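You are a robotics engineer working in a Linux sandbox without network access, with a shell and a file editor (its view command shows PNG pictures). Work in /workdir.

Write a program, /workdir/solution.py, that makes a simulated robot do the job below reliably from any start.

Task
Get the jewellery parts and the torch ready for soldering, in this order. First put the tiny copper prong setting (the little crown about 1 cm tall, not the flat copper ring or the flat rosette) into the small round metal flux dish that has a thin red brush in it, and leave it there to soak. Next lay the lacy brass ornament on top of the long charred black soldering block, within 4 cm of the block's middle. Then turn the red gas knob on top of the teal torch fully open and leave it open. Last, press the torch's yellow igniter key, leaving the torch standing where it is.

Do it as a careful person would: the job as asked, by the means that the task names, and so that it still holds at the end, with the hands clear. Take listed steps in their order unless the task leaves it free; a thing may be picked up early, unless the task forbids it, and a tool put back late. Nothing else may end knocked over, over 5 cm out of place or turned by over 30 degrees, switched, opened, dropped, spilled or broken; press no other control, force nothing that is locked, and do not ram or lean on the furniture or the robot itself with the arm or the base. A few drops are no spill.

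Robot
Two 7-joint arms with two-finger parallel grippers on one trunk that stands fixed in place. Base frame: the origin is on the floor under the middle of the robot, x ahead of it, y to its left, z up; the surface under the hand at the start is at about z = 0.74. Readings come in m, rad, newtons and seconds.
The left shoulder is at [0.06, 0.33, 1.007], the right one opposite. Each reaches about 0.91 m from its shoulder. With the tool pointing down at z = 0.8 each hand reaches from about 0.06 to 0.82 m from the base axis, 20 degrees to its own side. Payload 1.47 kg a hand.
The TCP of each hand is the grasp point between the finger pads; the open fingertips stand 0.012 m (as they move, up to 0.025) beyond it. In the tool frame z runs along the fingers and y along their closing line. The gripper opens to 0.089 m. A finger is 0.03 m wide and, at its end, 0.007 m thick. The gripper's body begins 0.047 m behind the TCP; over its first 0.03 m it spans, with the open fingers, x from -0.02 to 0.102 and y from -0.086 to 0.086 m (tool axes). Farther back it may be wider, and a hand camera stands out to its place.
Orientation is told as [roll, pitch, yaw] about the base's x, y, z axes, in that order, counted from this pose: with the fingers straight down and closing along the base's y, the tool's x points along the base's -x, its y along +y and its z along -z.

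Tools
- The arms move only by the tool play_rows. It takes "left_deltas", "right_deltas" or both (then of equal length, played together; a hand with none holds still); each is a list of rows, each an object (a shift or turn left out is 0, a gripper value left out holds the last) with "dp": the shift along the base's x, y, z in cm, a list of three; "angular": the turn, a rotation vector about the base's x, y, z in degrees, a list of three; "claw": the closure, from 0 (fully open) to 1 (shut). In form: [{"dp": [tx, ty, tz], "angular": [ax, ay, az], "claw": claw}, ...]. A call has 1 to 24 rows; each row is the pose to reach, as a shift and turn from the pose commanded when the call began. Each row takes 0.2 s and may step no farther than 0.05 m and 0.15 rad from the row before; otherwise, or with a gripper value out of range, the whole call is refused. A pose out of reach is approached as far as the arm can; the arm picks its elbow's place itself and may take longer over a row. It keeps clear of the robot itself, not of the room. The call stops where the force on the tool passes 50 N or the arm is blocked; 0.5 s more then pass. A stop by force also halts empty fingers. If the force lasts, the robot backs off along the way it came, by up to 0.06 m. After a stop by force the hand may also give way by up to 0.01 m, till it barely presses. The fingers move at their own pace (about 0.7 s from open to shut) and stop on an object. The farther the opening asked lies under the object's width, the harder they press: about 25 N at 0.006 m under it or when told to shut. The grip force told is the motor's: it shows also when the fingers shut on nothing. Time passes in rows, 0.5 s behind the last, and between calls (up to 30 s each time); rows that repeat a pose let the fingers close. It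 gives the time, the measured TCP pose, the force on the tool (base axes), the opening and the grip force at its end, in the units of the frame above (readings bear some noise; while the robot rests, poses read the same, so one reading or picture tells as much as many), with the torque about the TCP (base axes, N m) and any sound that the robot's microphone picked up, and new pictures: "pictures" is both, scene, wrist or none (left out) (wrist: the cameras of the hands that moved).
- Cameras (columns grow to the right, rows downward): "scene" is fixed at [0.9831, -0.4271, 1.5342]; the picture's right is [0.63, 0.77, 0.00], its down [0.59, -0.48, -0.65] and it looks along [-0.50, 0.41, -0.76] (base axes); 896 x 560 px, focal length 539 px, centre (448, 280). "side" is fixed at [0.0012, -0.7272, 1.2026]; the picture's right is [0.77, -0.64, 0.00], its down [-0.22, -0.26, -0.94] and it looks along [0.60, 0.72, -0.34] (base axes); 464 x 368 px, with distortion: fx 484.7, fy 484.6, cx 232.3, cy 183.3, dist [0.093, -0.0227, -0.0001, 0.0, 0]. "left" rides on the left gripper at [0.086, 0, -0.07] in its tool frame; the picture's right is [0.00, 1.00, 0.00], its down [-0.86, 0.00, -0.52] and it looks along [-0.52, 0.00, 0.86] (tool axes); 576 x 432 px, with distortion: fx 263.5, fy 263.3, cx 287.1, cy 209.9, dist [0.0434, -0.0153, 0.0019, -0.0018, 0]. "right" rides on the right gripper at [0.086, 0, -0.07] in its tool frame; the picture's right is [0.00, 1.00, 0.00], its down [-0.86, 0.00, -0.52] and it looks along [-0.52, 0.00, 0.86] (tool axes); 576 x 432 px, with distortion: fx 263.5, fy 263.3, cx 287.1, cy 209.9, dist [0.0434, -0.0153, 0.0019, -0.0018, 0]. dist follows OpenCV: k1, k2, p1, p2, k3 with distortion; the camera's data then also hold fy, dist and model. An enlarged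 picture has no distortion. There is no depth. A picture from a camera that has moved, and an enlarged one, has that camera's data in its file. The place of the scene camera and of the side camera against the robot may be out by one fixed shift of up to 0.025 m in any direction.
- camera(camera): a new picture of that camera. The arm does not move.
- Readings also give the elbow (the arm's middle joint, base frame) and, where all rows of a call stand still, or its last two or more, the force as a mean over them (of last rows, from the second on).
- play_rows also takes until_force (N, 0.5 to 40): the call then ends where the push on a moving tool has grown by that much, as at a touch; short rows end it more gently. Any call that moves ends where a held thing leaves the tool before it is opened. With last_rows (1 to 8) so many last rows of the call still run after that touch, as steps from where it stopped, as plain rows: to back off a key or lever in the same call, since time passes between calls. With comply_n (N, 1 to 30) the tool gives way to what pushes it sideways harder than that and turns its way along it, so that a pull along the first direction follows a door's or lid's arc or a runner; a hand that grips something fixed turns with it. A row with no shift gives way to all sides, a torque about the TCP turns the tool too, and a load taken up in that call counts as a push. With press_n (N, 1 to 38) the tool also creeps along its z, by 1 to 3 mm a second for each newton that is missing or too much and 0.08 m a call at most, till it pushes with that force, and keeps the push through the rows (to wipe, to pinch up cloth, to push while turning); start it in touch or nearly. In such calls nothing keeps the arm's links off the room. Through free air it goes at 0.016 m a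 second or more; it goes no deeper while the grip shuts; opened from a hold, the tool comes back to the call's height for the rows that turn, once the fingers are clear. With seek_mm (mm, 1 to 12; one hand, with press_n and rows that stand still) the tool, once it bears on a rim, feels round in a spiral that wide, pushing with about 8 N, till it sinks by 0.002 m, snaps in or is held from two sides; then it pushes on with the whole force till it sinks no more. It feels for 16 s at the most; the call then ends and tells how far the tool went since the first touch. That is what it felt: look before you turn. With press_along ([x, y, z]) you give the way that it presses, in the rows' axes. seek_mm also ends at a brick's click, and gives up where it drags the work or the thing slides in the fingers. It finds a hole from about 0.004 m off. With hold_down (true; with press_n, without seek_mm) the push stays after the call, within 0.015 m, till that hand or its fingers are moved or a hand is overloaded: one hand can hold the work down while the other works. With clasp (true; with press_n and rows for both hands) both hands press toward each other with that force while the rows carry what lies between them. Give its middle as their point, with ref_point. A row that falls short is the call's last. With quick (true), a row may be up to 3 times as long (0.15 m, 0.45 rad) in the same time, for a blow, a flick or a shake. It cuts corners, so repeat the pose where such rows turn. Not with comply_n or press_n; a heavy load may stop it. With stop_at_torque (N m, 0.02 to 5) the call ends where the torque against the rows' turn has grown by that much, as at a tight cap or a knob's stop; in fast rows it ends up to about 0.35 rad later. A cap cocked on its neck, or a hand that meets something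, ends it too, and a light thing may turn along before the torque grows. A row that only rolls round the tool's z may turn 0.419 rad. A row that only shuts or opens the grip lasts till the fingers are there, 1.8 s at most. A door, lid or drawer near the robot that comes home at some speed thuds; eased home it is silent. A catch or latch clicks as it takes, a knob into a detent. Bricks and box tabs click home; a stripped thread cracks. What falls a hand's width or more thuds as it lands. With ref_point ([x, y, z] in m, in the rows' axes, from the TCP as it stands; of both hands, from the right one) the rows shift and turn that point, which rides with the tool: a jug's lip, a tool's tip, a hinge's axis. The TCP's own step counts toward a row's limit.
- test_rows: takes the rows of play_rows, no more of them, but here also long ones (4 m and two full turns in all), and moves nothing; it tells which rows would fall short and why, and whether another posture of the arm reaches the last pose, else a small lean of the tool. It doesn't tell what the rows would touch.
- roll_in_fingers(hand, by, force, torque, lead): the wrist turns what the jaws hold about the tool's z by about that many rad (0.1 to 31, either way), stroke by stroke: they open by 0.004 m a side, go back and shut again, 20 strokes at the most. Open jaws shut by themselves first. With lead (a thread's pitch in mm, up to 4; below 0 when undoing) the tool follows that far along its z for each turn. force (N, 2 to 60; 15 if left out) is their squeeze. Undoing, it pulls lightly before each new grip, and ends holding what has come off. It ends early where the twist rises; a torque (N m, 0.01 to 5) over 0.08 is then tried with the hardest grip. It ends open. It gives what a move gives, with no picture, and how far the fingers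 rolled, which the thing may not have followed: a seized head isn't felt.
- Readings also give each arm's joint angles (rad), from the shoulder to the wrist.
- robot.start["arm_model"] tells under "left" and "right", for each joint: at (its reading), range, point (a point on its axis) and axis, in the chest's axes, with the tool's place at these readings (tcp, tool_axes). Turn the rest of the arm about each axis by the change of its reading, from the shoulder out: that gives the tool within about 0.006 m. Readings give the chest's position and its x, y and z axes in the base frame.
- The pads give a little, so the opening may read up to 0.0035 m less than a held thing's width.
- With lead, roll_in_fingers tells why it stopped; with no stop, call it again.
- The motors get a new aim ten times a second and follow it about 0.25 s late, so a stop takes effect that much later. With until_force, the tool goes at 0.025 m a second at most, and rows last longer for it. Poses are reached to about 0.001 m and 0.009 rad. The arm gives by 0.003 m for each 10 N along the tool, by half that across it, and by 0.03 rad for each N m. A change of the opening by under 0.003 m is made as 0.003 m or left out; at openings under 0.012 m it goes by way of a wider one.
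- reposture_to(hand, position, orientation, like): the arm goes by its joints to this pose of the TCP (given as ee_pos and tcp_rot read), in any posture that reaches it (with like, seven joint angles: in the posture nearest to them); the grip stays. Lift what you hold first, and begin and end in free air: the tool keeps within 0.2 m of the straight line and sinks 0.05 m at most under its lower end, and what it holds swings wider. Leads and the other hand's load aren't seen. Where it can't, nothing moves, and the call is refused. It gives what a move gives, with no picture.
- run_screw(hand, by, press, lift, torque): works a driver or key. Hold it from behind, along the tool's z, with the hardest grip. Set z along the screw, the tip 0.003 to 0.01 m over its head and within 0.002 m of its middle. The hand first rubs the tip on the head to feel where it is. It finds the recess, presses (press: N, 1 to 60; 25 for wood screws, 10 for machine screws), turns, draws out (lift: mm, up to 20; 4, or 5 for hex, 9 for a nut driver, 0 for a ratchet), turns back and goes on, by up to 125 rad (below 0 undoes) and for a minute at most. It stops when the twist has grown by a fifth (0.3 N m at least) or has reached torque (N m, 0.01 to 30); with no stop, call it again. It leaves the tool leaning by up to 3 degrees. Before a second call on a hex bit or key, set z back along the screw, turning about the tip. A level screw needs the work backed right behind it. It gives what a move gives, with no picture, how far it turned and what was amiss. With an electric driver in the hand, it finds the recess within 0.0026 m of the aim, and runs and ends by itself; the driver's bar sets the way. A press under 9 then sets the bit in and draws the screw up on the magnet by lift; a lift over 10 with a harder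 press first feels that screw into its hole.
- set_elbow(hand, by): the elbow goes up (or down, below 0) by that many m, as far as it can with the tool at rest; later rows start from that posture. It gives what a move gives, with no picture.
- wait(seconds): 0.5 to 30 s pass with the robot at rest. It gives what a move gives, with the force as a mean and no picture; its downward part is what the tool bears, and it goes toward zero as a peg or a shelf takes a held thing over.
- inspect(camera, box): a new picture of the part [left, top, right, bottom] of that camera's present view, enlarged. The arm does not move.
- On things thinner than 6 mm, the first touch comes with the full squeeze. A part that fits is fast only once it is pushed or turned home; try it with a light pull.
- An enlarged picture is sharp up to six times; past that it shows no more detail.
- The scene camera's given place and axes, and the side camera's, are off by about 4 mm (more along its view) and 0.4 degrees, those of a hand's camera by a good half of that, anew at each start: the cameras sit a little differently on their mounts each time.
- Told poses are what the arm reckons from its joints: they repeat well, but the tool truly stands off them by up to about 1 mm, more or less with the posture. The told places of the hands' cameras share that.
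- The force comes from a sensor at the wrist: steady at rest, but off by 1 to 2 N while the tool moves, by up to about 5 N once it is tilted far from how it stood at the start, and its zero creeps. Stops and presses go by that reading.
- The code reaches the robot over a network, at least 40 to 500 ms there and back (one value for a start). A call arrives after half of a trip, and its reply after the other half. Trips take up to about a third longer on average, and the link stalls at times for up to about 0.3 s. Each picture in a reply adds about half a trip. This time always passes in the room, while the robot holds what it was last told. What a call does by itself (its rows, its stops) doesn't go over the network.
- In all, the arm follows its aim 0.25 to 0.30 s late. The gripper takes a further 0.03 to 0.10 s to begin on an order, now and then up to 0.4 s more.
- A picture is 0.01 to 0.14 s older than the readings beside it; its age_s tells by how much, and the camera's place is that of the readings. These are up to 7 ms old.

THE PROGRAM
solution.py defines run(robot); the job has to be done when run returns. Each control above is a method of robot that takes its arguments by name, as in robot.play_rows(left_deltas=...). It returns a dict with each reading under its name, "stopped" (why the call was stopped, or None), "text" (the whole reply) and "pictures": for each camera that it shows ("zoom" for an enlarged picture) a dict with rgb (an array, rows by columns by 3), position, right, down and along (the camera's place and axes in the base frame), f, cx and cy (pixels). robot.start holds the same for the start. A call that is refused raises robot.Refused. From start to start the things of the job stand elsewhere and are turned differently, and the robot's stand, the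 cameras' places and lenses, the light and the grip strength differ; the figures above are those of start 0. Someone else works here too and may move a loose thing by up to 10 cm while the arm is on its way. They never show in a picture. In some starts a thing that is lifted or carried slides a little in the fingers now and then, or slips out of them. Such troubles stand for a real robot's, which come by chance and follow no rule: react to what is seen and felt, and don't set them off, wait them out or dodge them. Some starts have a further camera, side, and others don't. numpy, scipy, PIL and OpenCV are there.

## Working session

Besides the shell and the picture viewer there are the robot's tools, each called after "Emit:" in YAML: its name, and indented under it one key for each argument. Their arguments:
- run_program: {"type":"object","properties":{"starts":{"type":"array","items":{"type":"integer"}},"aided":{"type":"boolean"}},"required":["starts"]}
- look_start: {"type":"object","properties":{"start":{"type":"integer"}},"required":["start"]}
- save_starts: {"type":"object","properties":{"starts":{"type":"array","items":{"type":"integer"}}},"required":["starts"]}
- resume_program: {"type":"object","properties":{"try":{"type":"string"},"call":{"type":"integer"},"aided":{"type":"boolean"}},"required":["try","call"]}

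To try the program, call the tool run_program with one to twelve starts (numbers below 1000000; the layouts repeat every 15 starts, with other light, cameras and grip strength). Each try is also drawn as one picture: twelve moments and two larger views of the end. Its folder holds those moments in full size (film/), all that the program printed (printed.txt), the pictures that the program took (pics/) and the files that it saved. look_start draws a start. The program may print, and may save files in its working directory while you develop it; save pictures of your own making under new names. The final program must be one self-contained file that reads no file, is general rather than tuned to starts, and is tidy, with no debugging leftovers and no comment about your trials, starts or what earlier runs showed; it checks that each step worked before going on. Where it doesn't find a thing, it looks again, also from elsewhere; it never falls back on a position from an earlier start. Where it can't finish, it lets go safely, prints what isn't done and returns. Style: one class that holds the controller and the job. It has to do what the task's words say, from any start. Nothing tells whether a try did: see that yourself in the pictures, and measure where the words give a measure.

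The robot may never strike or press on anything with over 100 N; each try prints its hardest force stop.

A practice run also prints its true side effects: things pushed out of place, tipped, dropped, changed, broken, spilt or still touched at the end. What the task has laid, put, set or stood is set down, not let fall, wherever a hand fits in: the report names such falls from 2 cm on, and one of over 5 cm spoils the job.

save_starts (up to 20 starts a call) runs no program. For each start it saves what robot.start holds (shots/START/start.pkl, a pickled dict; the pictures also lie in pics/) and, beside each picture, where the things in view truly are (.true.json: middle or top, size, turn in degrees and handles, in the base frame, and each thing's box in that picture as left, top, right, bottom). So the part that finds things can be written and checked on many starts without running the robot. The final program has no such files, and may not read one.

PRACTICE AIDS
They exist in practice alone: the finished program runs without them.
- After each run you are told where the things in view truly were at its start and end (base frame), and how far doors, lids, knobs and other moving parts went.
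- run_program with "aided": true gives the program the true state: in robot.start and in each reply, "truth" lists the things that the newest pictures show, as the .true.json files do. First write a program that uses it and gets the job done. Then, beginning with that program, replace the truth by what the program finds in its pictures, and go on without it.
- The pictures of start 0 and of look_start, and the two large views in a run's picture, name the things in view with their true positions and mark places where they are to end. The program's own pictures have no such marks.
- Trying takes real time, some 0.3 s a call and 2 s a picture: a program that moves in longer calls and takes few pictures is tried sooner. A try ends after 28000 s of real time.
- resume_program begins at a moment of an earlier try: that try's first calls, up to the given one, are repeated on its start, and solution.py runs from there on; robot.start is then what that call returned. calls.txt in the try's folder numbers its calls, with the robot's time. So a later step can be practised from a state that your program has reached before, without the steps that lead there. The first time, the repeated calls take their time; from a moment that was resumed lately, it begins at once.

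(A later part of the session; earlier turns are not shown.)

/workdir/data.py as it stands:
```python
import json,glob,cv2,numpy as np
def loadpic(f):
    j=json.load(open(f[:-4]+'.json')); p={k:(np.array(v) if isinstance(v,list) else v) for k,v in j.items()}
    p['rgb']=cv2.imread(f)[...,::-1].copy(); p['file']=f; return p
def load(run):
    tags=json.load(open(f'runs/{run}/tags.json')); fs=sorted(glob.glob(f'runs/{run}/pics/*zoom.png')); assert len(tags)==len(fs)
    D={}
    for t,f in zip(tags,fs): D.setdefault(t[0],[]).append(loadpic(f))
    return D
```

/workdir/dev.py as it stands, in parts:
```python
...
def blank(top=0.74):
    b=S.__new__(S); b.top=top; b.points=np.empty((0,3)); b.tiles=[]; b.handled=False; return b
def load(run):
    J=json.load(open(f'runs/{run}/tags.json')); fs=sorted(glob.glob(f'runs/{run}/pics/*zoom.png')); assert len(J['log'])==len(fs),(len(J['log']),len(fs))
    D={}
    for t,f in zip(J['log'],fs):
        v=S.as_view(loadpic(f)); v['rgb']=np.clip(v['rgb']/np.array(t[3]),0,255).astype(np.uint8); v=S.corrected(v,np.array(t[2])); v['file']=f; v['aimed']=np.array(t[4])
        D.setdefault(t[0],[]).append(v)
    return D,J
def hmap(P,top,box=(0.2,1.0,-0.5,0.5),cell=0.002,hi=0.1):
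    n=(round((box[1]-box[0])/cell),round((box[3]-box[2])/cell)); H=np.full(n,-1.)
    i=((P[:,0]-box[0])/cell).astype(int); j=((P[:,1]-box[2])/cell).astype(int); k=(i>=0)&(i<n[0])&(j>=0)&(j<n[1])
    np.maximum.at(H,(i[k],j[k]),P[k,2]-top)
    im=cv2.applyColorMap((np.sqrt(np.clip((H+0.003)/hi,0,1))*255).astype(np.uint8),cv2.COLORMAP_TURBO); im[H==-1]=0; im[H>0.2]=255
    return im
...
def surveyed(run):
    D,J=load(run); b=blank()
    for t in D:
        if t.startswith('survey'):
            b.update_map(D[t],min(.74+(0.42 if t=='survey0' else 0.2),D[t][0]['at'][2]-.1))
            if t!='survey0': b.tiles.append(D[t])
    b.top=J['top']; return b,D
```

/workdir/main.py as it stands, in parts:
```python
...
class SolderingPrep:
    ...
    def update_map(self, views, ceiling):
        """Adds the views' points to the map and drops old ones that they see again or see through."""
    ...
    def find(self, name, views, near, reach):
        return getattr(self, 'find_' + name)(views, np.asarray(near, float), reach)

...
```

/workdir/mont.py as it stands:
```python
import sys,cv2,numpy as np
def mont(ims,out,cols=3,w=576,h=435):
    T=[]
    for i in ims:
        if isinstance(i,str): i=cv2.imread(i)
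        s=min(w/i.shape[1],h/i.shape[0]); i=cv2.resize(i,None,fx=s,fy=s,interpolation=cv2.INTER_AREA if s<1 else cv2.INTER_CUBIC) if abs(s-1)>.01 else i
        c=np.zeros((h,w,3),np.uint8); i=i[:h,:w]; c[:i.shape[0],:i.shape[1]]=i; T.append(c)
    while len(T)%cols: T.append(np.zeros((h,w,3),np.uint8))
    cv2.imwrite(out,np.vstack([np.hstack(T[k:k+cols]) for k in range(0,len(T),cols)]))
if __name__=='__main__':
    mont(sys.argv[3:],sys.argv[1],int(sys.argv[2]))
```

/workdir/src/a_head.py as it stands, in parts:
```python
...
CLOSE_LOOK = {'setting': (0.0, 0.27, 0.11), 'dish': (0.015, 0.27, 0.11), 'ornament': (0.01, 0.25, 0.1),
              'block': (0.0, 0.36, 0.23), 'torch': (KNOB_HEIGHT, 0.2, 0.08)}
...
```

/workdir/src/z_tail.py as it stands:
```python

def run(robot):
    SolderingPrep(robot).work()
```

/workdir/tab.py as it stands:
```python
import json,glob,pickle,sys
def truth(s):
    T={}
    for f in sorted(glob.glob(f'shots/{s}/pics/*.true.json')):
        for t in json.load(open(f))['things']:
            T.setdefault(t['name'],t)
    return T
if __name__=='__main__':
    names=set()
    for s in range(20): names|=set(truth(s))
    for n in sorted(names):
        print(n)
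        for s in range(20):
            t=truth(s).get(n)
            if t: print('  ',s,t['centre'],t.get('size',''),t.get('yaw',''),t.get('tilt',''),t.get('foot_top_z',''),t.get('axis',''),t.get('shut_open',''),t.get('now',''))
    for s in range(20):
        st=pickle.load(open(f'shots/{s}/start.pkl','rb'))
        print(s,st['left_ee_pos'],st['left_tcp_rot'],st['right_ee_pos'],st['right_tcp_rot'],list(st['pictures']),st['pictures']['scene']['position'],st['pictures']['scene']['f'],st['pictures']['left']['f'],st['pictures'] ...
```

Emit:
run_program:
  starts: [35,37,39,40,41,42,43,44]

```text
start 35: the program ran to its end; ended at 393 s after 210 calls; force stops 0; side effects: none; picture: runs/013_start35/film.png
truly, at the start (base frame, m): copper prong setting middle [0.488, -0.084, 0.744], turned 51.0 degrees; flux dish middle [0.34, 0.064, 0.755], turned -90.0 degrees; brass filigree ornament middle [0.703, -0.26, 0.749], turned -98.0 degrees; charred soldering block middle [0.436, 0.218, 0.761], turned -90.0 degrees; torch gas knob middle [0.57, 0.04, 0.901], turned to 0.0 degrees (shut 0.0, open 120.0); torch igniter key middle [0.543, 0.04, 0.871], slid to -0.0 (shut 0.0, open 0.005); flux brush middle [0.337, 0.086, 0.768], turned -91.0 degrees; round wooden block middle [0.403, 0.025, 0.781], turned -90.0 degrees; chain nose pliers middle [0.362, -0.116, 0.745], turned -90.0 degrees; chain nose pliers handle middle [0.334, -0.117, 0.745], turned to 0.0 degrees (shut 0.0, open 35.0); bent copper strip middle [0.396, -0.149, 0.74], turned -90.0 degrees; steel binding wire middle [0.391, -0.06, 0.74], turned -90.0 degrees; brass square middle [0.416, -0.194, 0.74], turned -90.0 degrees; sooted clay tile middle [0.389, 0.224, 0.744], turned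 -90.0 degrees; bright copper wire middle [0.412, -0.214, 0.742], turned -90.0 degrees; bright copper wire middle [0.441, -0.189, 0.741], turned -90.0 degrees
truly, at the end (base frame, m): copper prong setting middle [0.338, 0.058, 0.759], turned 61.0 degrees; flux dish middle [0.339, 0.06, 0.755], turned -90.0 degrees; brass filigree ornament middle [0.442, 0.213, 0.782], turned -81.0 degrees; charred soldering block middle [0.436, 0.218, 0.761], turned -90.0 degrees; torch gas knob middle [0.572, 0.04, 0.901], turned to 120.0 degrees (shut 0.0, open 120.0); torch igniter key middle [0.546, 0.037, 0.871], slid to -0.0 (shut 0.0, open 0.005); phone middle [0.433, -0.481, 0.794], turned -132.0 degrees; small plastic disc middle [0.36, -0.409, 0.742], turned -90.0 degrees; phone stand middle [0.41, -0.458, 0.77], turned -132.0 degrees; brass shanked ball burr middle [0.379, -0.337, 0.742], turned -90.0 degrees; rusty chasing punch middle [0.394, -0.292, 0.746], turned -90.0 degrees; balled tissue middle [0.479, -0.4, 0.749]; fine copper wire middle [0.399, -0.292, 0.74], turned -90.0 degrees; red wire coil middle [0.46, -0.341, 0.759], turned -90.0 degrees; fine copper wire middle [0.401, -0.289, 0.74], turned -90.0 degrees; brass sheet middle [0.448, -0.344, 0.74], turned -90.0 degrees
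truly, parts that move: torch gas knob turns from 0 (shut) to 120 (open) degrees: 0 at the start, 0 to 120 on the way, 120 at the end; torch igniter key slides from 0 (shut) to 5 (open) mm: -0 at the start, -0 to 5 on the way, -0 at the end; chain nose pliers handle turns from 0 (shut) to 35 (open) degrees: 0 at the start, 0 to 0 on the way, 0 at the end; soldering tweezers leaf turns from 0 (shut) to 2 (open) degrees: -0 at the start, -0 to -0 on the way, -0 at the end; blue lined tool drawer slides from 0 (shut) to 330 (open) mm: 0 at the start, 0 to 0 on the way, 0 at the end
  132 c68 L dish r 0.98 [0.3405 0.063  0.7347] 0
  142 c76 L setting r 0.75 [ 0.4889 -0.085   0.7367] 52
  158 c82 lower [   0.489   -0.085    0.764 -128.       0.   ] over 0.0013 touch F 0.2
  161 c84 grip 0.003 -> 0.0112
  175 c90 lower [   0.338    0.058    0.781 -120.       0.   ] over 0.0037 touch F 0.6
  197 c103 L dish l 0.99 [0.339  0.0615 0.7367] 0
  206 c111 L setting l 0.77 [0.3383 0.0597 0.7527] 60
  226 c121 L block r 0.79 [0.4414 0.2152 0.769 ] -81
  240 c129 L ornament r 0.97 [ 0.706  -0.2535  0.7347] -102
  258 c136 lower [   0.714   -0.249    0.766 -146.946    0.   ] over 0.0000  F -0.2
  260 c137 grip 0.032 -> 0.0491
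  275 c142 lower [   0.446    0.228    0.8   -125.759    0.   ] over -0.0003 touch F 0.1
  297 c155 L block l 0.84 [0.4402 0.2187 0.7733] -81
  305 c163 L ornament l 0.99 [0.4405 0.2223 0.7687] -83
  316 c171 L torch l 0.92 [0.57   0.041  0.7387] 179 open=2
  327 c177 lower [0.57  0.041 0.922 0.    0.   ] over 0.0000  F 0.0
  329 c178 grip 0.016 -> 0.0216
  349 c189 L torch l 0.95 [0.57   0.0415 0.7387] -174 open=121
  366 c195 ['heard: click'] w 0.0476
  383 c206 L torch l 0.89 [0.572  0.041  0.7387] -175 open=121

start 37: the program ran to its end; ended at 336 s after 209 calls; force stops 0; side effects: none; picture: runs/013_start37/film.png
truly, at the start (base frame, m): copper prong setting middle [0.313, -0.094, 0.744], turned 132.0 degrees; flux dish middle [0.34, 0.064, 0.755], turned -90.0 degrees; brass filigree ornament middle [0.703, -0.26, 0.749], turned -98.0 degrees; charred soldering block middle [0.436, 0.218, 0.761], turned -90.0 degrees; torch gas knob middle [0.57, 0.04, 0.901], turned to 0.0 degrees (shut 0.0, open 120.0); torch igniter key middle [0.543, 0.04, 0.871], slid to -0.0 (shut 0.0, open 0.005); clay crucible middle [0.455, -0.232, 0.754], turned -98.0 degrees; rotary handpiece middle [0.504, -0.256, 0.753], turned -90.0 degrees; pumice stone middle [0.51, -0.214, 0.748], turned -70.0 degrees; bright copper wire middle [0.441, -0.189, 0.741], turned -90.0 degrees; thick copper wire middle [0.422, -0.219, 0.741], turned -90.0 degrees; bright copper wire middle [0.412, -0.214, 0.742], turned -90.0 degrees; brass square middle [0.416, -0.194, 0.74], turned -90.0 degrees; fine copper wire middle [0.392, -0.233, 0.74], turned -90.0 degrees; dapping punch middle [0.534, -0.169, 0.75], turned -90.0 degrees; rusty chasing punch middle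 [0.394, -0.292, 0.746], turned -90.0 degrees
truly, at the end (base frame, m): copper prong setting middle [0.331, 0.061, 0.759], turned 60.0 degrees; flux dish middle [0.336, 0.063, 0.755], turned -90.0 degrees; brass filigree ornament middle [0.436, 0.218, 0.782], turned -81.0 degrees; charred soldering block middle [0.436, 0.218, 0.761], turned -90.0 degrees; torch gas knob middle [0.572, 0.039, 0.901], turned to 119.9 degrees (shut 0.0, open 120.0); torch igniter key middle [0.545, 0.037, 0.871], slid to -0.0 (shut 0.0, open 0.005); phone middle [0.433, -0.481, 0.794], turned -132.0 degrees; small plastic disc middle [0.36, -0.409, 0.742], turned -90.0 degrees; phone stand middle [0.41, -0.458, 0.77], turned -132.0 degrees; brass shanked ball burr middle [0.379, -0.337, 0.742], turned -90.0 degrees; rusty chasing punch middle [0.394, -0.292, 0.746], turned -90.0 degrees; balled tissue middle [0.479, -0.4, 0.749]; fine copper wire middle [0.399, -0.292, 0.74], turned -90.0 degrees; red wire coil middle [0.46, -0.341, 0.759], turned -90.0 degrees; fine copper wire middle [0.401, -0.289, 0.74], turned -90.0 degrees; brass sheet middle [0.448, -0.344, 0.74], turned -90.0 degrees
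truly, parts that move: torch gas knob turns from 0 (shut) to 120 (open) degrees: 0 at the start, 0 to 120 on the way, 119.9 at the end; torch igniter key slides from 0 (shut) to 5 (open) mm: -0 at the start, -0 to 5 on the way, -0 at the end; soldering tweezers leaf turns from 0 (shut) to 2 (open) degrees: -0 at the start, -0 to -0 on the way, -0 at the end; blue lined tool drawer slides from 0 (shut) to 330 (open) mm: 0 at the start, 0 to 0 on the way, 0 at the end; chain nose pliers handle turns from 0 (shut) to 35 (open) degrees: 0 at the start, 0 to 0 on the way, 0 at the end
  115 c68 L dish r 0.98 [0.338  0.0655 0.7362] 0
  122 c76 L setting r 0.80 [ 0.311  -0.0933  0.7402] 42
  134 c82 lower [  0.311  -0.093   0.768 -48.      0.   ] over -0.0023 touch F 0.1
  137 c84 grip 0.003 -> 0.0112
  150 c90 lower [   0.334    0.063    0.778 -120.       0.   ] over 0.0073 touch F 0.4
  168 c103 L dish l 0.99 [0.336  0.0625 0.7382] 0
  174 c111 L setting l 0.77 [0.331  0.0602 0.7542] 60
  192 c121 L block r 0.83 [0.4363 0.2192 0.7737] -80
  203 c129 L ornament r 0.95 [ 0.7025 -0.2515  0.7382] -101
  218 c135 lower [   0.71    -0.246    0.769 -146.023    0.   ] over 0.0002  F -0.1
  220 c136 grip 0.032 -> 0.0491
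  234 c141 lower [   0.44     0.232    0.805 -125.057    0.   ] over -0.0020 touch F 0.1
  254 c154 L block l 0.80 [0.4373 0.2221 0.7733] 100
  261 c162 L ornament l 0.98 [0.435  0.2253 0.7722] -83
  269 c170 L torch l 0.87 [0.5695 0.0395 0.7422] 180 open=1
  278 c176 lower [0.57  0.039 0.926 0.    0.   ] over -0.0000  F 0.4
  280 c177 grip 0.016 -> 0.0211
  297 c188 L torch l 0.96 [0.569  0.039  0.7422] -173 open=121
  312 c194 ['heard: click'] w 0.0476
  328 c205 L torch l 0.90 [0.571  0.039  0.7422] -174 open=121

start 39: the program ran to its end; ended at 396 s after 230 calls; force stops 0; side effects: none; picture: runs/013_start39/film.png
truly, at the start (base frame, m): copper prong setting middle [0.362, -0.204, 0.744], turned -74.0 degrees; flux dish middle [0.39, 0.064, 0.755], turned -90.0 degrees; brass filigree ornament middle [0.753, -0.26, 0.749], turned -98.0 degrees; charred soldering block middle [0.486, 0.218, 0.761], turned -90.0 degrees; torch gas knob middle [0.62, 0.04, 0.901], turned to 0.0 degrees (shut 0.0, open 120.0); torch igniter key middle [0.593, 0.04, 0.871], slid to -0.0 (shut 0.0, open 0.005); chain nose pliers middle [0.412, -0.116, 0.745], turned -90.0 degrees; clay crucible middle [0.505, -0.232, 0.754], turned -98.0 degrees; bent copper strip middle [0.446, -0.149, 0.74], turned -90.0 degrees; bright copper wire middle [0.462, -0.214, 0.742], turned -90.0 degrees; brass square middle [0.466, -0.194, 0.74], turned -90.0 degrees; flux brush middle [0.387, 0.086, 0.768], turned -91.0 degrees; thick copper wire middle [0.472, -0.219, 0.741], turned -90.0 degrees; chain nose pliers handle middle [0.384, -0.117, 0.745], turned to 0.0 degrees (shut 0.0, open 35.0); fine copper wire middle [0.442, -0.233, 0.74], turned -90.0 degrees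; bright copper wire middle [0.491, -0.189, 0.741], turned -90.0 degrees
truly, at the end (base frame, m): copper prong setting middle [0.382, 0.058, 0.759], turned -29.0 degrees; flux dish middle [0.386, 0.062, 0.755], turned -89.0 degrees; brass filigree ornament middle [0.489, 0.217, 0.782], turned -76.0 degrees; charred soldering block middle [0.486, 0.218, 0.761], turned -90.0 degrees; torch gas knob middle [0.622, 0.043, 0.901], turned to 119.7 degrees (shut 0.0, open 120.0); torch igniter key middle [0.596, 0.039, 0.871], slid to -0.0 (shut 0.0, open 0.005); phone middle [0.483, -0.481, 0.794], turned -132.0 degrees; small plastic disc middle [0.41, -0.409, 0.742], turned -90.0 degrees; phone stand middle [0.46, -0.458, 0.77], turned -132.0 degrees; brass shanked ball burr middle [0.429, -0.337, 0.742], turned -90.0 degrees; rusty chasing punch middle [0.444, -0.292, 0.746], turned -90.0 degrees; fine copper wire middle [0.449, -0.292, 0.74], turned -90.0 degrees; fine copper wire middle [0.451, -0.289, 0.74], turned -90.0 degrees
truly, parts that move: torch gas knob turns from 0 (shut) to 120 (open) degrees: 0 at the start, 0 to 119.7 on the way, 119.7 at the end; torch igniter key slides from 0 (shut) to 5 (open) mm: -0 at the start, -0 to 5 on the way, -0 at the end; chain nose pliers handle turns from 0 (shut) to 35 (open) degrees: 0 at the start, 0 to 0 on the way, 0 at the end; soldering tweezers leaf turns from 0 (shut) to 2 (open) degrees: -0 at the start, -0 to -0 on the way, -0 at the end; blue lined tool drawer slides from 0 (shut) to 330 (open) mm: 0 at the start, 0 to 0 on the way, 0 at the end
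  125 c68 L dish r 0.99 [0.388  0.0655 0.7377] 0
  134 c76 L setting r 0.80 [ 0.3607 -0.203   0.7397] 16
  142 c80 NOT THERE setting hoversetting35
  152 c88 L dish r 0.99 [0.3885 0.0655 0.7377] 0
  163 c96 L setting r 0.80 [ 0.3908 -0.2062  0.7397] 8
  177 c102 lower [  0.391  -0.209   0.767 -82.      0.   ] over -0.0017 touch F 0.1
  179 c104 grip 0.003 -> 0.0111
  194 c110 lower [  0.385   0.06    0.781 -30.      0.   ] over 0.0050 touch F 0.5
  214 c123 L dish l 0.98 [0.3865 0.0625 0.7397] 0
  221 c131 L setting l 0.78 [0.3819 0.0582 0.7577] 60
  240 c141 L block r 0.80 [0.4874 0.2185 0.7746] 100
  252 c149 L ornament r 0.96 [ 0.7535 -0.2515  0.7377] -102
  269 c156 lower [   0.759   -0.245    0.769 -131.654    0.   ] over 0.0002  F -0.1
  272 c157 grip 0.032 -> 0.0491
  287 c162 lower [   0.49     0.233    0.806 -110.478    0.   ] over -0.0030 touch F 0.6
  307 c175 L block l 0.82 [0.4899 0.2189 0.7754] -81
  314 c183 L ornament l 0.99 [0.4867 0.2247 0.7737] -79
  324 c191 L torch l 0.88 [0.619  0.0405 0.7437] 180 open=1
  334 c197 lower [0.619 0.04  0.927 0.    0.   ] over -0.0004  F 0.1
  336 c198 grip 0.016 -> 0.0213
  354 c209 L torch l 0.93 [0.617  0.0415 0.7437] -173 open=120
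  370 c215 ['heard: click'] w 0.0481
  386 c226 L torch l 0.89 [0.6215 0.043  0.7437] -173 open=120

start 40: the program ran to its end; ended at 324 s after 210 calls; force stops 0; side effects: none; picture: runs/013_start40/film.png
truly, at the start (base frame, m): copper prong setting middle [0.316, 0.045, 0.744], turned 152.0 degrees; flux dish middle [0.339, 0.114, 0.755], turned -90.0 degrees; brass filigree ornament middle [0.703, -0.21, 0.749], turned -98.0 degrees; charred soldering block middle [0.436, 0.268, 0.761], turned -90.0 degrees; torch gas knob middle [0.57, 0.09, 0.901], turned to 0.0 degrees (shut 0.0, open 120.0); torch igniter key middle [0.543, 0.09, 0.871], slid to -0.0 (shut 0.0, open 0.005); sooted clay tile middle [0.389, 0.274, 0.744], turned -90.0 degrees; flux brush middle [0.337, 0.136, 0.768], turned -91.0 degrees; broken black tile middle [0.487, 0.298, 0.744], turned -90.0 degrees; round wooden block middle [0.403, 0.075, 0.781], turned -90.0 degrees; chain nose pliers middle [0.362, -0.066, 0.745], turned -90.0 degrees; chain nose pliers handle middle [0.334, -0.067, 0.745], turned to 0.0 degrees (shut 0.0, open 35.0); bent copper strip middle [0.397, -0.099, 0.74], turned -90.0 degrees; butane torch middle [0.585, 0.09, 0.818], turned -90.0 degrees; clay crucible middle [0.455, -0.182, 0.754], turned -98.0 degrees; brass square middle [0.416, -0.144, 0.74], turned -90.0 degrees
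truly, at the end (base frame, m): copper prong setting middle [0.336, 0.108, 0.759], turned -120.0 degrees; flux dish middle [0.338, 0.112, 0.755], turned -90.0 degrees; brass filigree ornament middle [0.443, 0.265, 0.782], turned -79.0 degrees; charred soldering block middle [0.436, 0.268, 0.761], turned -90.0 degrees; torch gas knob middle [0.572, 0.09, 0.901], turned to 119.9 degrees (shut 0.0, open 120.0); torch igniter key middle [0.545, 0.087, 0.871], slid to -0.0 (shut 0.0, open 0.005); phone middle [0.433, -0.431, 0.794], turned -132.0 degrees; phone stand middle [0.41, -0.408, 0.77], turned -132.0 degrees; small plastic disc middle [0.36, -0.359, 0.742], turned -90.0 degrees; brass shanked ball burr middle [0.379, -0.287, 0.742], turned -90.0 degrees; sooted clay tile middle [0.389, 0.274, 0.744], turned -90.0 degrees; balled tissue middle [0.479, -0.35, 0.749]; brass sheet middle [0.448, -0.294, 0.74], turned -90.0 degrees; red wire coil middle [0.46, -0.291, 0.759], turned -90.0 degrees; rusty chasing punch middle [0.394, -0.242, 0.746], turned -90.0 degrees
truly, parts that move: torch gas knob turns from 0 (shut) to 120 (open) degrees: 0 at the start, 0 to 120 on the way, 119.9 at the end; torch igniter key slides from 0 (shut) to 5 (open) mm: -0 at the start, -0 to 5 on the way, -0 at the end; chain nose pliers handle turns from 0 (shut) to 35 (open) degrees: 0 at the start, 0 to 0 on the way, 0 at the end; soldering tweezers leaf turns from 0 (shut) to 2 (open) degrees: -0 at the start, -0 to -0 on the way, -0 at the end; blue lined tool drawer slides from 0 (shut) to 330 (open) mm: 0 at the start, 0 to 0 on the way, 0 at the end
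  116 c70 L dish l 0.98 [0.339  0.114  0.7367] 0
  123 c78 L setting l 0.82 [0.3153 0.0445 0.7387] 62
  134 c84 lower [  0.315   0.044   0.766 -28.      0.   ] over -0.0010 touch F 0.0
  136 c86 grip 0.003 -> 0.0113
  150 c92 lower [ 0.336  0.109  0.78  60.     0.   ] over 0.0058 touch F 0.4
  160 c103 L dish l 0.99 [0.338  0.111  0.7367] 0
  167 c111 L setting l 0.78 [0.3362 0.1076 0.7527] 60
  184 c121 L block r 0.81 [0.4423 0.2686 0.7677] -80
  194 c129 L ornament r 0.97 [ 0.7065 -0.201   0.7347] -102
  209 c135 lower [   0.713   -0.195    0.766 -139.236    0.   ] over 0.0001  F -0.1
  211 c136 grip 0.032 -> 0.0491
  226 c141 lower [   0.446    0.282    0.799 -117.823    0.   ] over 0.0015 touch F 0.1
  245 c155 L block l 0.83 [0.4413 0.2717 0.7708] -80
  251 c163 L ornament l 0.99 [0.4405 0.2721 0.7707] -80
  260 c171 L torch l 0.89 [0.5695 0.0895 0.7387] 180 open=2
  268 c177 lower [0.57  0.09  0.922 0.    0.   ] over 0.0000  F -0.2
  270 c178 grip 0.016 -> 0.0215
  287 c189 L torch l 0.95 [0.5695 0.089  0.7387] -174 open=121
  302 c195 ['heard: click'] w 0.048
  316 c206 L torch l 0.84 [0.571  0.0895 0.7387] -174 open=121

start 41: the program ran to its end; ended at 347 s after 252 calls; force stops 0; side effects: none; picture: runs/013_start41/film.png
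truly, at the start (base frame, m): copper prong setting middle [0.53, -0.061, 0.744], turned 137.0 degrees; flux dish middle [0.39, 0.064, 0.755], turned -90.0 degrees; brass filigree ornament middle [0.753, -0.26, 0.749], turned -98.0 degrees; charred soldering block middle [0.486, 0.218, 0.761], turned -90.0 degrees; torch gas knob middle [0.62, 0.04, 0.901], turned to 0.0 degrees (shut 0.0, open 120.0); torch igniter key middle [0.593, 0.04, 0.871], slid to -0.0 (shut 0.0, open 0.005); flux brush middle [0.387, 0.086, 0.768], turned -91.0 degrees; sooted clay tile middle [0.439, 0.224, 0.744], turned -90.0 degrees; round wooden block middle [0.453, 0.025, 0.781], turned -90.0 degrees; broken black tile middle [0.537, 0.248, 0.744], turned -90.0 degrees; butane torch middle [0.635, 0.04, 0.818], turned -90.0 degrees; chain nose pliers handle middle [0.384, -0.117, 0.745], turned to 0.0 degrees (shut 0.0, open 35.0); chain nose pliers middle [0.412, -0.116, 0.745], turned -90.0 degrees; bent copper strip middle [0.446, -0.149, 0.74], turned -90.0 degrees; copper halo ring middle [0.385, -0.028, 0.741], turned -90.0 degrees; steel binding wire middle [0.441, -0.06, 0.74], turned -90.0 degrees
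truly, at the end (base frame, m): copper prong setting middle [0.558, -0.003, 0.744], turned 140.0 degrees; flux dish middle [0.39, 0.064, 0.755], turned -90.0 degrees; brass filigree ornament middle [0.753, -0.26, 0.749], turned -98.0 degrees; charred soldering block middle [0.486, 0.218, 0.761], turned -90.0 degrees; torch gas knob middle [0.62, 0.04, 0.901], turned to 0.0 degrees (shut 0.0, open 120.0); torch igniter key middle [0.593, 0.04, 0.871], slid to -0.0 (shut 0.0, open 0.005); phone middle [0.483, -0.481, 0.794], turned -132.0 degrees; small plastic disc middle [0.41, -0.409, 0.742], turned -90.0 degrees; phone stand middle [0.46, -0.458, 0.77], turned -132.0 degrees; brass shanked ball burr middle [0.429, -0.337, 0.742], turned -90.0 degrees; rusty chasing punch middle [0.444, -0.292, 0.746], turned -90.0 degrees; fine copper wire middle [0.449, -0.292, 0.74], turned -90.0 degrees; fine copper wire middle [0.451, -0.289, 0.74], turned -90.0 degrees
truly, parts that move: torch gas knob turns from 0 (shut) to 120 (open) degrees: 0 at the start, 0 to 0 on the way, 0 at the end; torch igniter key slides from 0 (shut) to 5 (open) mm: -0 at the start, -0 to 0.2 on the way, -0 at the end; chain nose pliers handle turns from 0 (shut) to 35 (open) degrees: 0 at the start, 0 to 0 on the way, 0 at the end; soldering tweezers leaf turns from 0 (shut) to 2 (open) degrees: -0 at the start, -0 to -0 on the way, -0 at the end; blue lined tool drawer slides from 0 (shut) to 330 (open) mm: 0 at the start, 0 to 0 on the way, 0 at the end
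  111 c68 L dish r 0.98 [0.3905 0.0635 0.7372] 0
  118 c76 L setting r 0.71 [ 0.531  -0.062   0.7372] 48
  126 c80 NOT THERE setting hoversetting35
  133 c88 L dish r 0.97 [0.3905 0.064  0.7372] 0
  162 c112 L setting r 0.77 [ 0.5589 -0.0035  0.7392] 50 pics 40-52
  178 c123 L dish r 0.98 [0.3905 0.0635 0.7372] 0
  186 c131 L setting r 0.73 [ 0.5594 -0.0035  0.7372] 50
  202 c142 L dish r 0.98 [0.3905 0.0635 0.7372] 0
  210 c150 L setting r 0.74 [ 0.5594 -0.0035  0.7372] 50
  226 c161 L dish r 0.98 [0.3905 0.0635 0.7372] 0
  234 c169 L setting r 0.70 [ 0.5597 -0.0035  0.7372] 50
  251 c180 L dish r 0.98 [0.3905 0.064  0.7372] 0
  259 c188 L setting r 0.72 [ 0.5594 -0.0038  0.7372] 52
  275 c199 L dish r 0.98 [0.3905 0.0635 0.7372] 0
  283 c207 L setting r 0.71 [ 0.5594 -0.0035  0.7372] 50
  299 c218 L dish r 0.97 [0.3905 0.0635 0.7372] 0
  306 c226 L setting r 0.74 [ 0.5591 -0.0035  0.7372] 50
  322 c237 L dish r 0.98 [0.3905 0.0635 0.7372] 0
  330 c245 L setting r 0.73 [ 0.5591 -0.0035  0.7372] 50
Stopped because the setting did not get to the dish. Not done: put the prong setting into the flux dish; lay the ornament on the soldering block; open the gas knob; press the igniter key

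start 42: the program ran to its end; ended at 380 s after 231 calls; force stops 0; side effects: none; picture: runs/013_start42/film.png
truly, at the start (base frame, m): copper prong setting middle [0.311, -0.191, 0.744], turned -140.0 degrees; flux dish middle [0.34, 0.064, 0.755], turned -90.0 degrees; brass filigree ornament middle [0.703, -0.26, 0.749], turned -98.0 degrees; charred soldering block middle [0.436, 0.218, 0.761], turned -90.0 degrees; torch gas knob middle [0.57, 0.04, 0.901], turned to 0.0 degrees (shut 0.0, open 120.0); torch igniter key middle [0.543, 0.04, 0.871], slid to -0.0 (shut 0.0, open 0.005); butane torch middle [0.585, 0.04, 0.818], turned -90.0 degrees; clay crucible middle [0.455, -0.232, 0.754], turned -98.0 degrees; flux brush middle [0.337, 0.086, 0.768], turned -91.0 degrees; round wooden block middle [0.403, 0.025, 0.781], turned -90.0 degrees; bright copper wire middle [0.441, -0.189, 0.741], turned -90.0 degrees; bright copper wire middle [0.412, -0.214, 0.742], turned -90.0 degrees; brass square middle [0.416, -0.194, 0.74], turned -90.0 degrees; thick copper wire middle [0.422, -0.219, 0.741], turned -90.0 degrees; bent copper strip middle [0.396, -0.149, 0.74], turned -90.0 degrees; fine copper wire middle [0.392, -0.233, 0.74], turned -90.0 degrees
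truly, at the end (base frame, m): copper prong setting middle [0.334, 0.059, 0.759], turned -111.0 degrees; flux dish middle [0.34, 0.062, 0.755], turned -91.0 degrees; brass filigree ornament middle [0.441, 0.215, 0.782], turned -77.0 degrees; charred soldering block middle [0.436, 0.218, 0.761], turned -90.0 degrees; torch gas knob middle [0.572, 0.039, 0.901], turned to 120.0 degrees (shut 0.0, open 120.0); torch igniter key middle [0.545, 0.036, 0.871], slid to -0.0 (shut 0.0, open 0.005); phone middle [0.433, -0.481, 0.794], turned -132.0 degrees; small plastic disc middle [0.36, -0.409, 0.742], turned -90.0 degrees; phone stand middle [0.41, -0.458, 0.77], turned -132.0 degrees; brass shanked ball burr middle [0.379, -0.337, 0.742], turned -90.0 degrees; rusty chasing punch middle [0.394, -0.292, 0.746], turned -90.0 degrees; balled tissue middle [0.479, -0.4, 0.749]; fine copper wire middle [0.399, -0.292, 0.74], turned -90.0 degrees; red wire coil middle [0.46, -0.341, 0.759], turned -90.0 degrees; fine copper wire middle [0.401, -0.289, 0.74], turned -90.0 degrees; brass sheet middle [0.448, -0.344, 0.74], turned -90.0 degrees
truly, parts that move: torch gas knob turns from 0 (shut) to 120 (open) degrees: 0 at the start, 0 to 120 on the way, 120 at the end; torch igniter key slides from 0 (shut) to 5 (open) mm: -0 at the start, -0 to 5 on the way, -0 at the end; soldering tweezers leaf turns from 0 (shut) to 2 (open) degrees: -0 at the start, -0 to -0 on the way, -0 at the end; blue lined tool drawer slides from 0 (shut) to 330 (open) mm: 0 at the start, 0 to 0 on the way, 0 at the end; chain nose pliers handle turns from 0 (shut) to 35 (open) degrees: 0 at the start, 0 to 0 on the way, 0 at the end
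  118 c68 L dish r 0.99 [0.3425 0.0655 0.7312] 0
  127 c76 L setting r 0.78 [ 0.3136 -0.19    0.7332] 40
  138 c82 lower [  0.317  -0.195   0.761 -50.      0.   ] over 0.0050 touch F 0.7
  141 c84 grip 0.003 -> 0.0112
  154 c90 lower [  0.341   0.059   0.781 -20.      0.   ] over 0.0058 touch F 1.1
  174 c103 L dish l 0.98 [0.3395 0.061  0.7352] 0
  181 c111 L setting l 0.75 [0.3339 0.0579 0.7512] 68
  199 c121 L block r 0.81 [0.4422 0.2188 0.7669] -81
  209 c129 L ornament r 0.96 [ 0.7085 -0.251   0.7312] -102
  220 c133 NOT THERE ornament hoverornament54
  234 c142 L block r 0.82 [0.4416 0.2191 0.7664] 99
  244 c150 L ornament r 0.96 [ 0.7075 -0.251   0.7332] -102
  260 c157 lower [   0.715   -0.246    0.764 -146.586    0.   ] over -0.0000  F 0.1
  262 c158 grip 0.032 -> 0.0488
  277 c163 lower [   0.446    0.232    0.797 -125.521    0.   ] over 0.0006 touch F 0.5
  296 c176 L block l 0.81 [0.4404 0.2188 0.7705] 99
  303 c184 L ornament l 0.99 [0.4395 0.221  0.7672] -79
  312 c192 L torch l 0.94 [0.569  0.038  0.7372] 179 open=2
  321 c198 lower [0.569 0.038 0.921 0.    0.   ] over 0.0000  F 0.4
  323 c199 grip 0.016 -> 0.0216
  341 c210 L torch l 0.96 [0.5685 0.037  0.7372] -174 open=121
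  357 c216 ['heard: click'] w 0.0476
  372 c227 L torch l 0.92 [0.571  0.037  0.7372] -174 open=121

start 43: the program ran to its end; ended at 391 s after 257 calls; force stops 0; side effects: none; picture: runs/013_start43/film.png
truly, at the start (base frame, m): copper prong setting middle [0.425, -0.073, 0.744], turned -158.0 degrees; flux dish middle [0.29, 0.064, 0.755], turned -90.0 degrees; brass filigree ornament middle [0.653, -0.26, 0.749], turned -98.0 degrees; charred soldering block middle [0.386, 0.218, 0.761], turned -90.0 degrees; torch gas knob middle [0.52, 0.04, 0.901], turned to 0.0 degrees (shut 0.0, open 120.0); torch igniter key middle [0.493, 0.04, 0.871], slid to -0.0 (shut 0.0, open 0.005); lid middle [0.712, -0.057, 1.053], turned -90.0 degrees; dapping punch middle [0.484, -0.169, 0.75], turned -90.0 degrees; butane torch middle [0.535, 0.04, 0.818], turned -90.0 degrees; clay crucible middle [0.405, -0.232, 0.754], turned -98.0 degrees; pumice stone middle [0.46, -0.214, 0.748], turned -70.0 degrees; brass rod middle [0.502, -0.129, 0.741], turned -90.0 degrees; bright copper wire middle [0.391, -0.189, 0.741], turned -90.0 degrees; rotary handpiece middle [0.454, -0.256, 0.753], turned -90.0 degrees; fine copper wire middle [0.526, -0.092, 0.742], turned -90.0 degrees; brass square middle [0.366, -0.194, 0.74], turned -90.0 degrees
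truly, at the end (base frame, m): copper prong setting middle [0.282, 0.058, 0.759], turned 70.0 degrees; flux dish middle [0.289, 0.061, 0.755], turned -90.0 degrees; brass filigree ornament middle [0.389, 0.219, 0.782], turned -77.0 degrees; charred soldering block middle [0.386, 0.218, 0.761], turned -90.0 degrees; torch gas knob middle [0.519, 0.042, 0.901], turned to 119.7 degrees (shut 0.0, open 120.0); torch igniter key middle [0.493, 0.039, 0.871], slid to -0.0 (shut 0.0, open 0.005); phone middle [0.383, -0.481, 0.794], turned -132.0 degrees; phone stand middle [0.36, -0.458, 0.77], turned -132.0 degrees; small plastic disc middle [0.31, -0.409, 0.742], turned -90.0 degrees; brass shanked ball burr middle [0.329, -0.337, 0.742], turned -90.0 degrees; balled tissue middle [0.429, -0.4, 0.749]; red wire coil middle [0.41, -0.341, 0.759], turned -90.0 degrees; brass sheet middle [0.398, -0.344, 0.74], turned -90.0 degrees; rusty chasing punch middle [0.344, -0.292, 0.746], turned -90.0 degrees; fine copper wire middle [0.351, -0.289, 0.74], turned -90.0 degrees; brass sheet middle [0.431, -0.332, 0.74], turned -90.0 degrees
truly, parts that move: torch gas knob turns from 0 (shut) to 120 (open) degrees: 0 at the start, 0 to 119.7 on the way, 119.7 at the end; torch igniter key slides from 0 (shut) to 5 (open) mm: -0 at the start, -0 to 5 on the way, -0 at the end; soldering tweezers leaf turns from 0 (shut) to 2 (open) degrees: -0 at the start, -0 to -0 on the way, -0 at the end; chain nose pliers handle turns from 0 (shut) to 35 (open) degrees: 0 at the start, 0 to 0 on the way, 0 at the end; blue lined tool drawer slides from 0 (shut) to 330 (open) mm: 0 at the start, 0 to 0 on the way, 0 at the end
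  106 c68 L dish r 0.98 [0.289  0.066  0.7382] 0
  113 c76 L setting r 0.76 [ 0.4243 -0.0715  0.7402] 22
  124 c82 lower [  0.427  -0.077   0.768 -68.      0.   ] over -0.0004 touch F 0.5
  126 c84 grip 0.003 -> 0.0112
  131 c86 ['heard: thud'] w 0.0035
  131 c86 SHORT right [  0.287   0.06    0.942 -30.      0.   ] [  0.343   0.005   0.942 -44.25    0.   ] stopped in row 10 (right hand): the held thing left the tool; the commanded pose is now the measured one [ 1.18 -0.08 -0.31  2.2  -0.03  1.02 -1.46]
  143 c96 L dish l 0.98 [0.2885 0.063  0.7382] 0
  189 c122 L setting r 0.76 [ 0.3824 -0.065   0.7442] 12 pics 40-52
  202 c128 lower [  0.384  -0.071   0.772 -78.      0.   ] over -0.0066 touch F 0.2
  204 c130 grip 0.003 -> 0.0112
  220 c137 lower [  0.287   0.056   0.776 -20.      0.   ] over 0.0101 touch F 0.5
  238 c150 L dish l 0.98 [0.2875 0.06   0.7382] 0
  243 c158 L setting l 0.73 [0.2806 0.0569 0.7562] 70
  259 c168 L block r 0.82 [0.3891 0.2199 0.7743] 100
  268 c176 L ornament r 0.97 [ 0.6535 -0.2505  0.7382] -101
  283 c183 lower [   0.661   -0.246    0.769 -146.36     0.   ] over 0.0002  F -0.4
  284 c184 grip 0.032 -> 0.0493
  299 c189 lower [   0.393    0.233    0.806 -125.021    0.   ] over -0.0029 touch F 0.4
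  316 c202 L block l 0.78 [0.3881 0.2166 0.7722] -81
  321 c210 L ornament l 0.99 [0.3874 0.2252 0.7682] -79
  329 c218 L torch l 0.87 [0.5185 0.039  0.7402] 180 open=0
  337 c224 lower [0.518 0.039 0.924 0.    0.   ] over 0.0003  F -0.1
  339 c225 grip 0.016 -> 0.0216
  355 c236 L torch l 0.95 [0.5165 0.0405 0.7402] -173 open=120
  370 c242 ['heard: click'] w 0.0475
  383 c253 L torch l 0.89 [0.518  0.041  0.7402] -173 open=120

start 44: the program ran to its end; ended at 358 s after 223 calls; force stops 0; side effects: none; picture: runs/013_start44/film.png
truly, at the start (base frame, m): copper prong setting middle [0.362, -0.252, 0.744], turned 16.0 degrees; flux dish middle [0.389, 0.014, 0.755], turned -90.0 degrees; brass filigree ornament middle [0.753, -0.31, 0.749], turned -98.0 degrees; charred soldering block middle [0.486, 0.168, 0.761], turned -90.0 degrees; torch gas knob middle [0.62, -0.01, 0.901], turned to 0.0 degrees (shut 0.0, open 120.0); torch igniter key middle [0.593, -0.01, 0.871], slid to -0.0 (shut 0.0, open 0.005); chain nose pliers middle [0.412, -0.166, 0.745], turned -90.0 degrees; chain nose pliers handle middle [0.384, -0.167, 0.745], turned to 0.0 degrees (shut 0.0, open 35.0); bent copper strip middle [0.446, -0.199, 0.74], turned -90.0 degrees; bright copper wire middle [0.462, -0.264, 0.742], turned -90.0 degrees; brass square middle [0.466, -0.244, 0.74], turned -90.0 degrees; clay crucible middle [0.505, -0.282, 0.754], turned -98.0 degrees; thick copper wire middle [0.472, -0.269, 0.741], turned -90.0 degrees; fine copper wire middle [0.442, -0.283, 0.74], turned -90.0 degrees; bright copper wire middle [0.491, -0.239, 0.741], turned -90.0 degrees; steel binding wire middle [0.44, -0.11, 0.74], turned -90.0 degrees
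truly, at the end (base frame, m): copper prong setting middle [0.388, 0.008, 0.759], turned 60.0 degrees; flux dish middle [0.389, 0.014, 0.755], turned -90.0 degrees; brass filigree ornament middle [0.489, 0.168, 0.782], turned -78.0 degrees; charred soldering block middle [0.486, 0.168, 0.761], turned -90.0 degrees; torch gas knob middle [0.624, -0.008, 0.901], turned to 115.0 degrees (shut 0.0, open 120.0); torch igniter key middle [0.598, -0.014, 0.871], slid to -0.0 (shut 0.0, open 0.005); phone middle [0.483, -0.531, 0.794], turned -132.0 degrees; small plastic disc middle [0.41, -0.459, 0.742], turned -90.0 degrees; brass shanked ball burr middle [0.429, -0.387, 0.742], turned -90.0 degrees; rusty chasing punch middle [0.444, -0.342, 0.746], turned -90.0 degrees; phone stand middle [0.46, -0.508, 0.77], turned -132.0 degrees; red wire coil middle [0.51, -0.391, 0.759], turned -90.0 degrees; fine copper wire middle [0.442, -0.283, 0.74], turned -90.0 degrees; brass sheet middle [0.498, -0.394, 0.74], turned -90.0 degrees
truly, parts that move: torch gas knob turns from 0 (shut) to 120 (open) degrees: 0 at the start, 0 to 115.6 on the way, 115 at the end; torch igniter key slides from 0 (shut) to 5 (open) mm: -0 at the start, -0 to 5 on the way, -0 at the end; chain nose pliers handle turns from 0 (shut) to 35 (open) degrees: 0 at the start, 0 to 0 on the way, 0 at the end; soldering tweezers leaf turns from 0 (shut) to 2 (open) degrees: -0 at the start, -0 to -0 on the way, -0 at the end; blue lined tool drawer slides from 0 (shut) to 330 (open) mm: 0 at the start, 0 to 0 on the way, 0 at the end
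  114 c68 L dish r 0.98 [0.39   0.016  0.7372] 0
  121 c76 L setting r 0.78 [ 0.3625 -0.2505  0.7412] 16
  134 c82 lower [  0.362  -0.25    0.769 -74.      0.   ] over -0.0032 touch F 0.5
  136 c84 grip 0.003 -> 0.0112
  149 c90 lower [  0.387   0.011   0.779 -30.      0.   ] over 0.0072 touch F 1.9
  167 c103 L dish l 0.98 [0.3905 0.014  0.7372] 0
  174 c111 L setting l 0.79 [0.388  0.0084 0.7552] 60
  191 c121 L block r 0.85 [0.4892 0.1704 0.7737] 99
  202 c129 L ornament r 0.96 [ 0.7555 -0.3005  0.7372] -101
  218 c135 lower [   0.762   -0.295    0.768 -138.355    0.   ] over 0.0001  F 0.5
  219 c136 grip 0.032 -> 0.0492
  234 c141 lower [   0.493    0.184    0.805 -118.046    0.   ] over -0.0028 touch F 0.8
  252 c154 L block l 0.82 [0.4885 0.1712 0.774 ] -81
  258 c162 L ornament l 0.98 [0.4881 0.1753 0.7712] -80
  274 c172 L torch r 0.84 [ 0.619  -0.0085  0.7432] 180 open=2
  283 c176 NOT THERE torch hovertorch68
  292 c184 L torch r 0.89 [ 0.6195 -0.0085  0.7412] 179 open=1
  305 c190 lower [   0.619   -0.008    0.925 -111.553    0.   ] over 0.0002  F 0.5
  306 c191 grip 0.016 -> 0.0212
  320 c202 L torch r 0.90 [ 0.621  -0.0075  0.7412] -168 open=116
  334 c208 ['heard: click'] w 0.0484
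  350 c219 L torch r 0.87 [ 0.6235 -0.006   0.7412] -166 open=115
```

```bash
cd /workdir && cat > t8.py <<'E'
from dev import *
import re
for s in (35,37,39,40,42,43,44):
    r='013_start%d'%s; D,J=load(r); b=blank(J['top']); out=[]
    for t in D:
        if t.startswith('hover'):
            n=re.sub(r'\d','',t[5:]); v=D[t][0]; at=v['aimed']-[0,0,main.CLOSE_LOOK[n][0]]
            f=b.find(n,[v],at,0.02)
            out.append('%s %.0f:'%(n[:3],100*np.linalg.norm(v['at']-v['aimed']))+('%.2f/%.1f'%(f[0]['score'],1000*np.linalg.norm(f[0]['at']-at)) if f else 'none'))
    print(s,' '.join(out))
ims=[]
for r,T in(('013_start43',('dish26','setting30')),('013_start41',('dish26','setting30','dish36','setting40','setting44','setting48'))):
    b,D=surveyed(r)
    for t in T: b.update_map(D[t],0.9)
    ims.append(cv2.resize(hmap(b.points,b.top,(.2,.8,-.3,.3),.003,.2),None,fx=3,fy=3,interpolation=cv2.INTER_NEAREST))
D,J=load('013_start44'); ims.append(D['hovertorch68'][0]['rgb'][...,::-1])
mont(ims,'v/a.png',3,600,600)
E
python3 t8.py
```

```text
35 set 20:0.85/0.8 set 16:0.83/0.9 dis 19:0.98/0.5 orn 20:0.95/1.1 orn 16:0.96/1.8 tor 19:0.70/1.6 tor 15:0.84/0.0 tor 13:0.84/0.5
37 set 19:0.81/0.6 set 16:0.80/0.5 dis 20:0.97/1.5 orn 19:0.97/0.5 orn 16:0.96/0.7 tor 19:0.77/0.5 tor 15:0.86/0.5 tor 13:0.80/2.7
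39 set 19:0.85/0.9 set 16:none set 19:0.86/0.7 set 16:0.83/0.4 dis 20:0.98/0.0 orn 20:0.94/0.5 orn 16:0.95/0.5 tor 18:0.67/1.0 tor 15:0.84/0.5 tor 13:0.83/1.4
40 set 19:0.80/0.2 set 16:0.80/0.0 dis 20:0.96/0.5 orn 20:0.95/2.1 orn 16:0.94/2.5 tor 19:0.71/0.5 tor 15:0.84/0.0 tor 13:0.81/0.5
42 set 19:0.82/1.4 set 15:0.77/1.7 dis 20:0.98/0.5 orn 20:0.96/4.6 orn 16:0.97/5.2 orn 20:0.94/2.5 orn 16:0.94/2.5 tor 19:0.81/0.5 tor 15:0.87/0.0 tor 13:0.84/1.8
43 set 19:0.81/0.0 set 15:0.82/0.5 set 19:0.85/0.6 set 15:0.82/0.8 dis 28:0.98/3.0 orn 20:0.95/0.5 orn 16:0.96/1.1 tor 19:0.75/0.0 tor 15:0.84/0.7 tor 13:0.82/1.0
44 set 19:0.84/0.8 set 16:0.79/0.7 dis 20:0.98/0.7 orn 22:0.97/1.6 orn 16:0.95/2.1 tor 19:0.94/2.5 tor 15:0.89/5.0 tor 19:0.93/1.1 tor 15:0.87/3.6 tor 13:0.86/0.7
```

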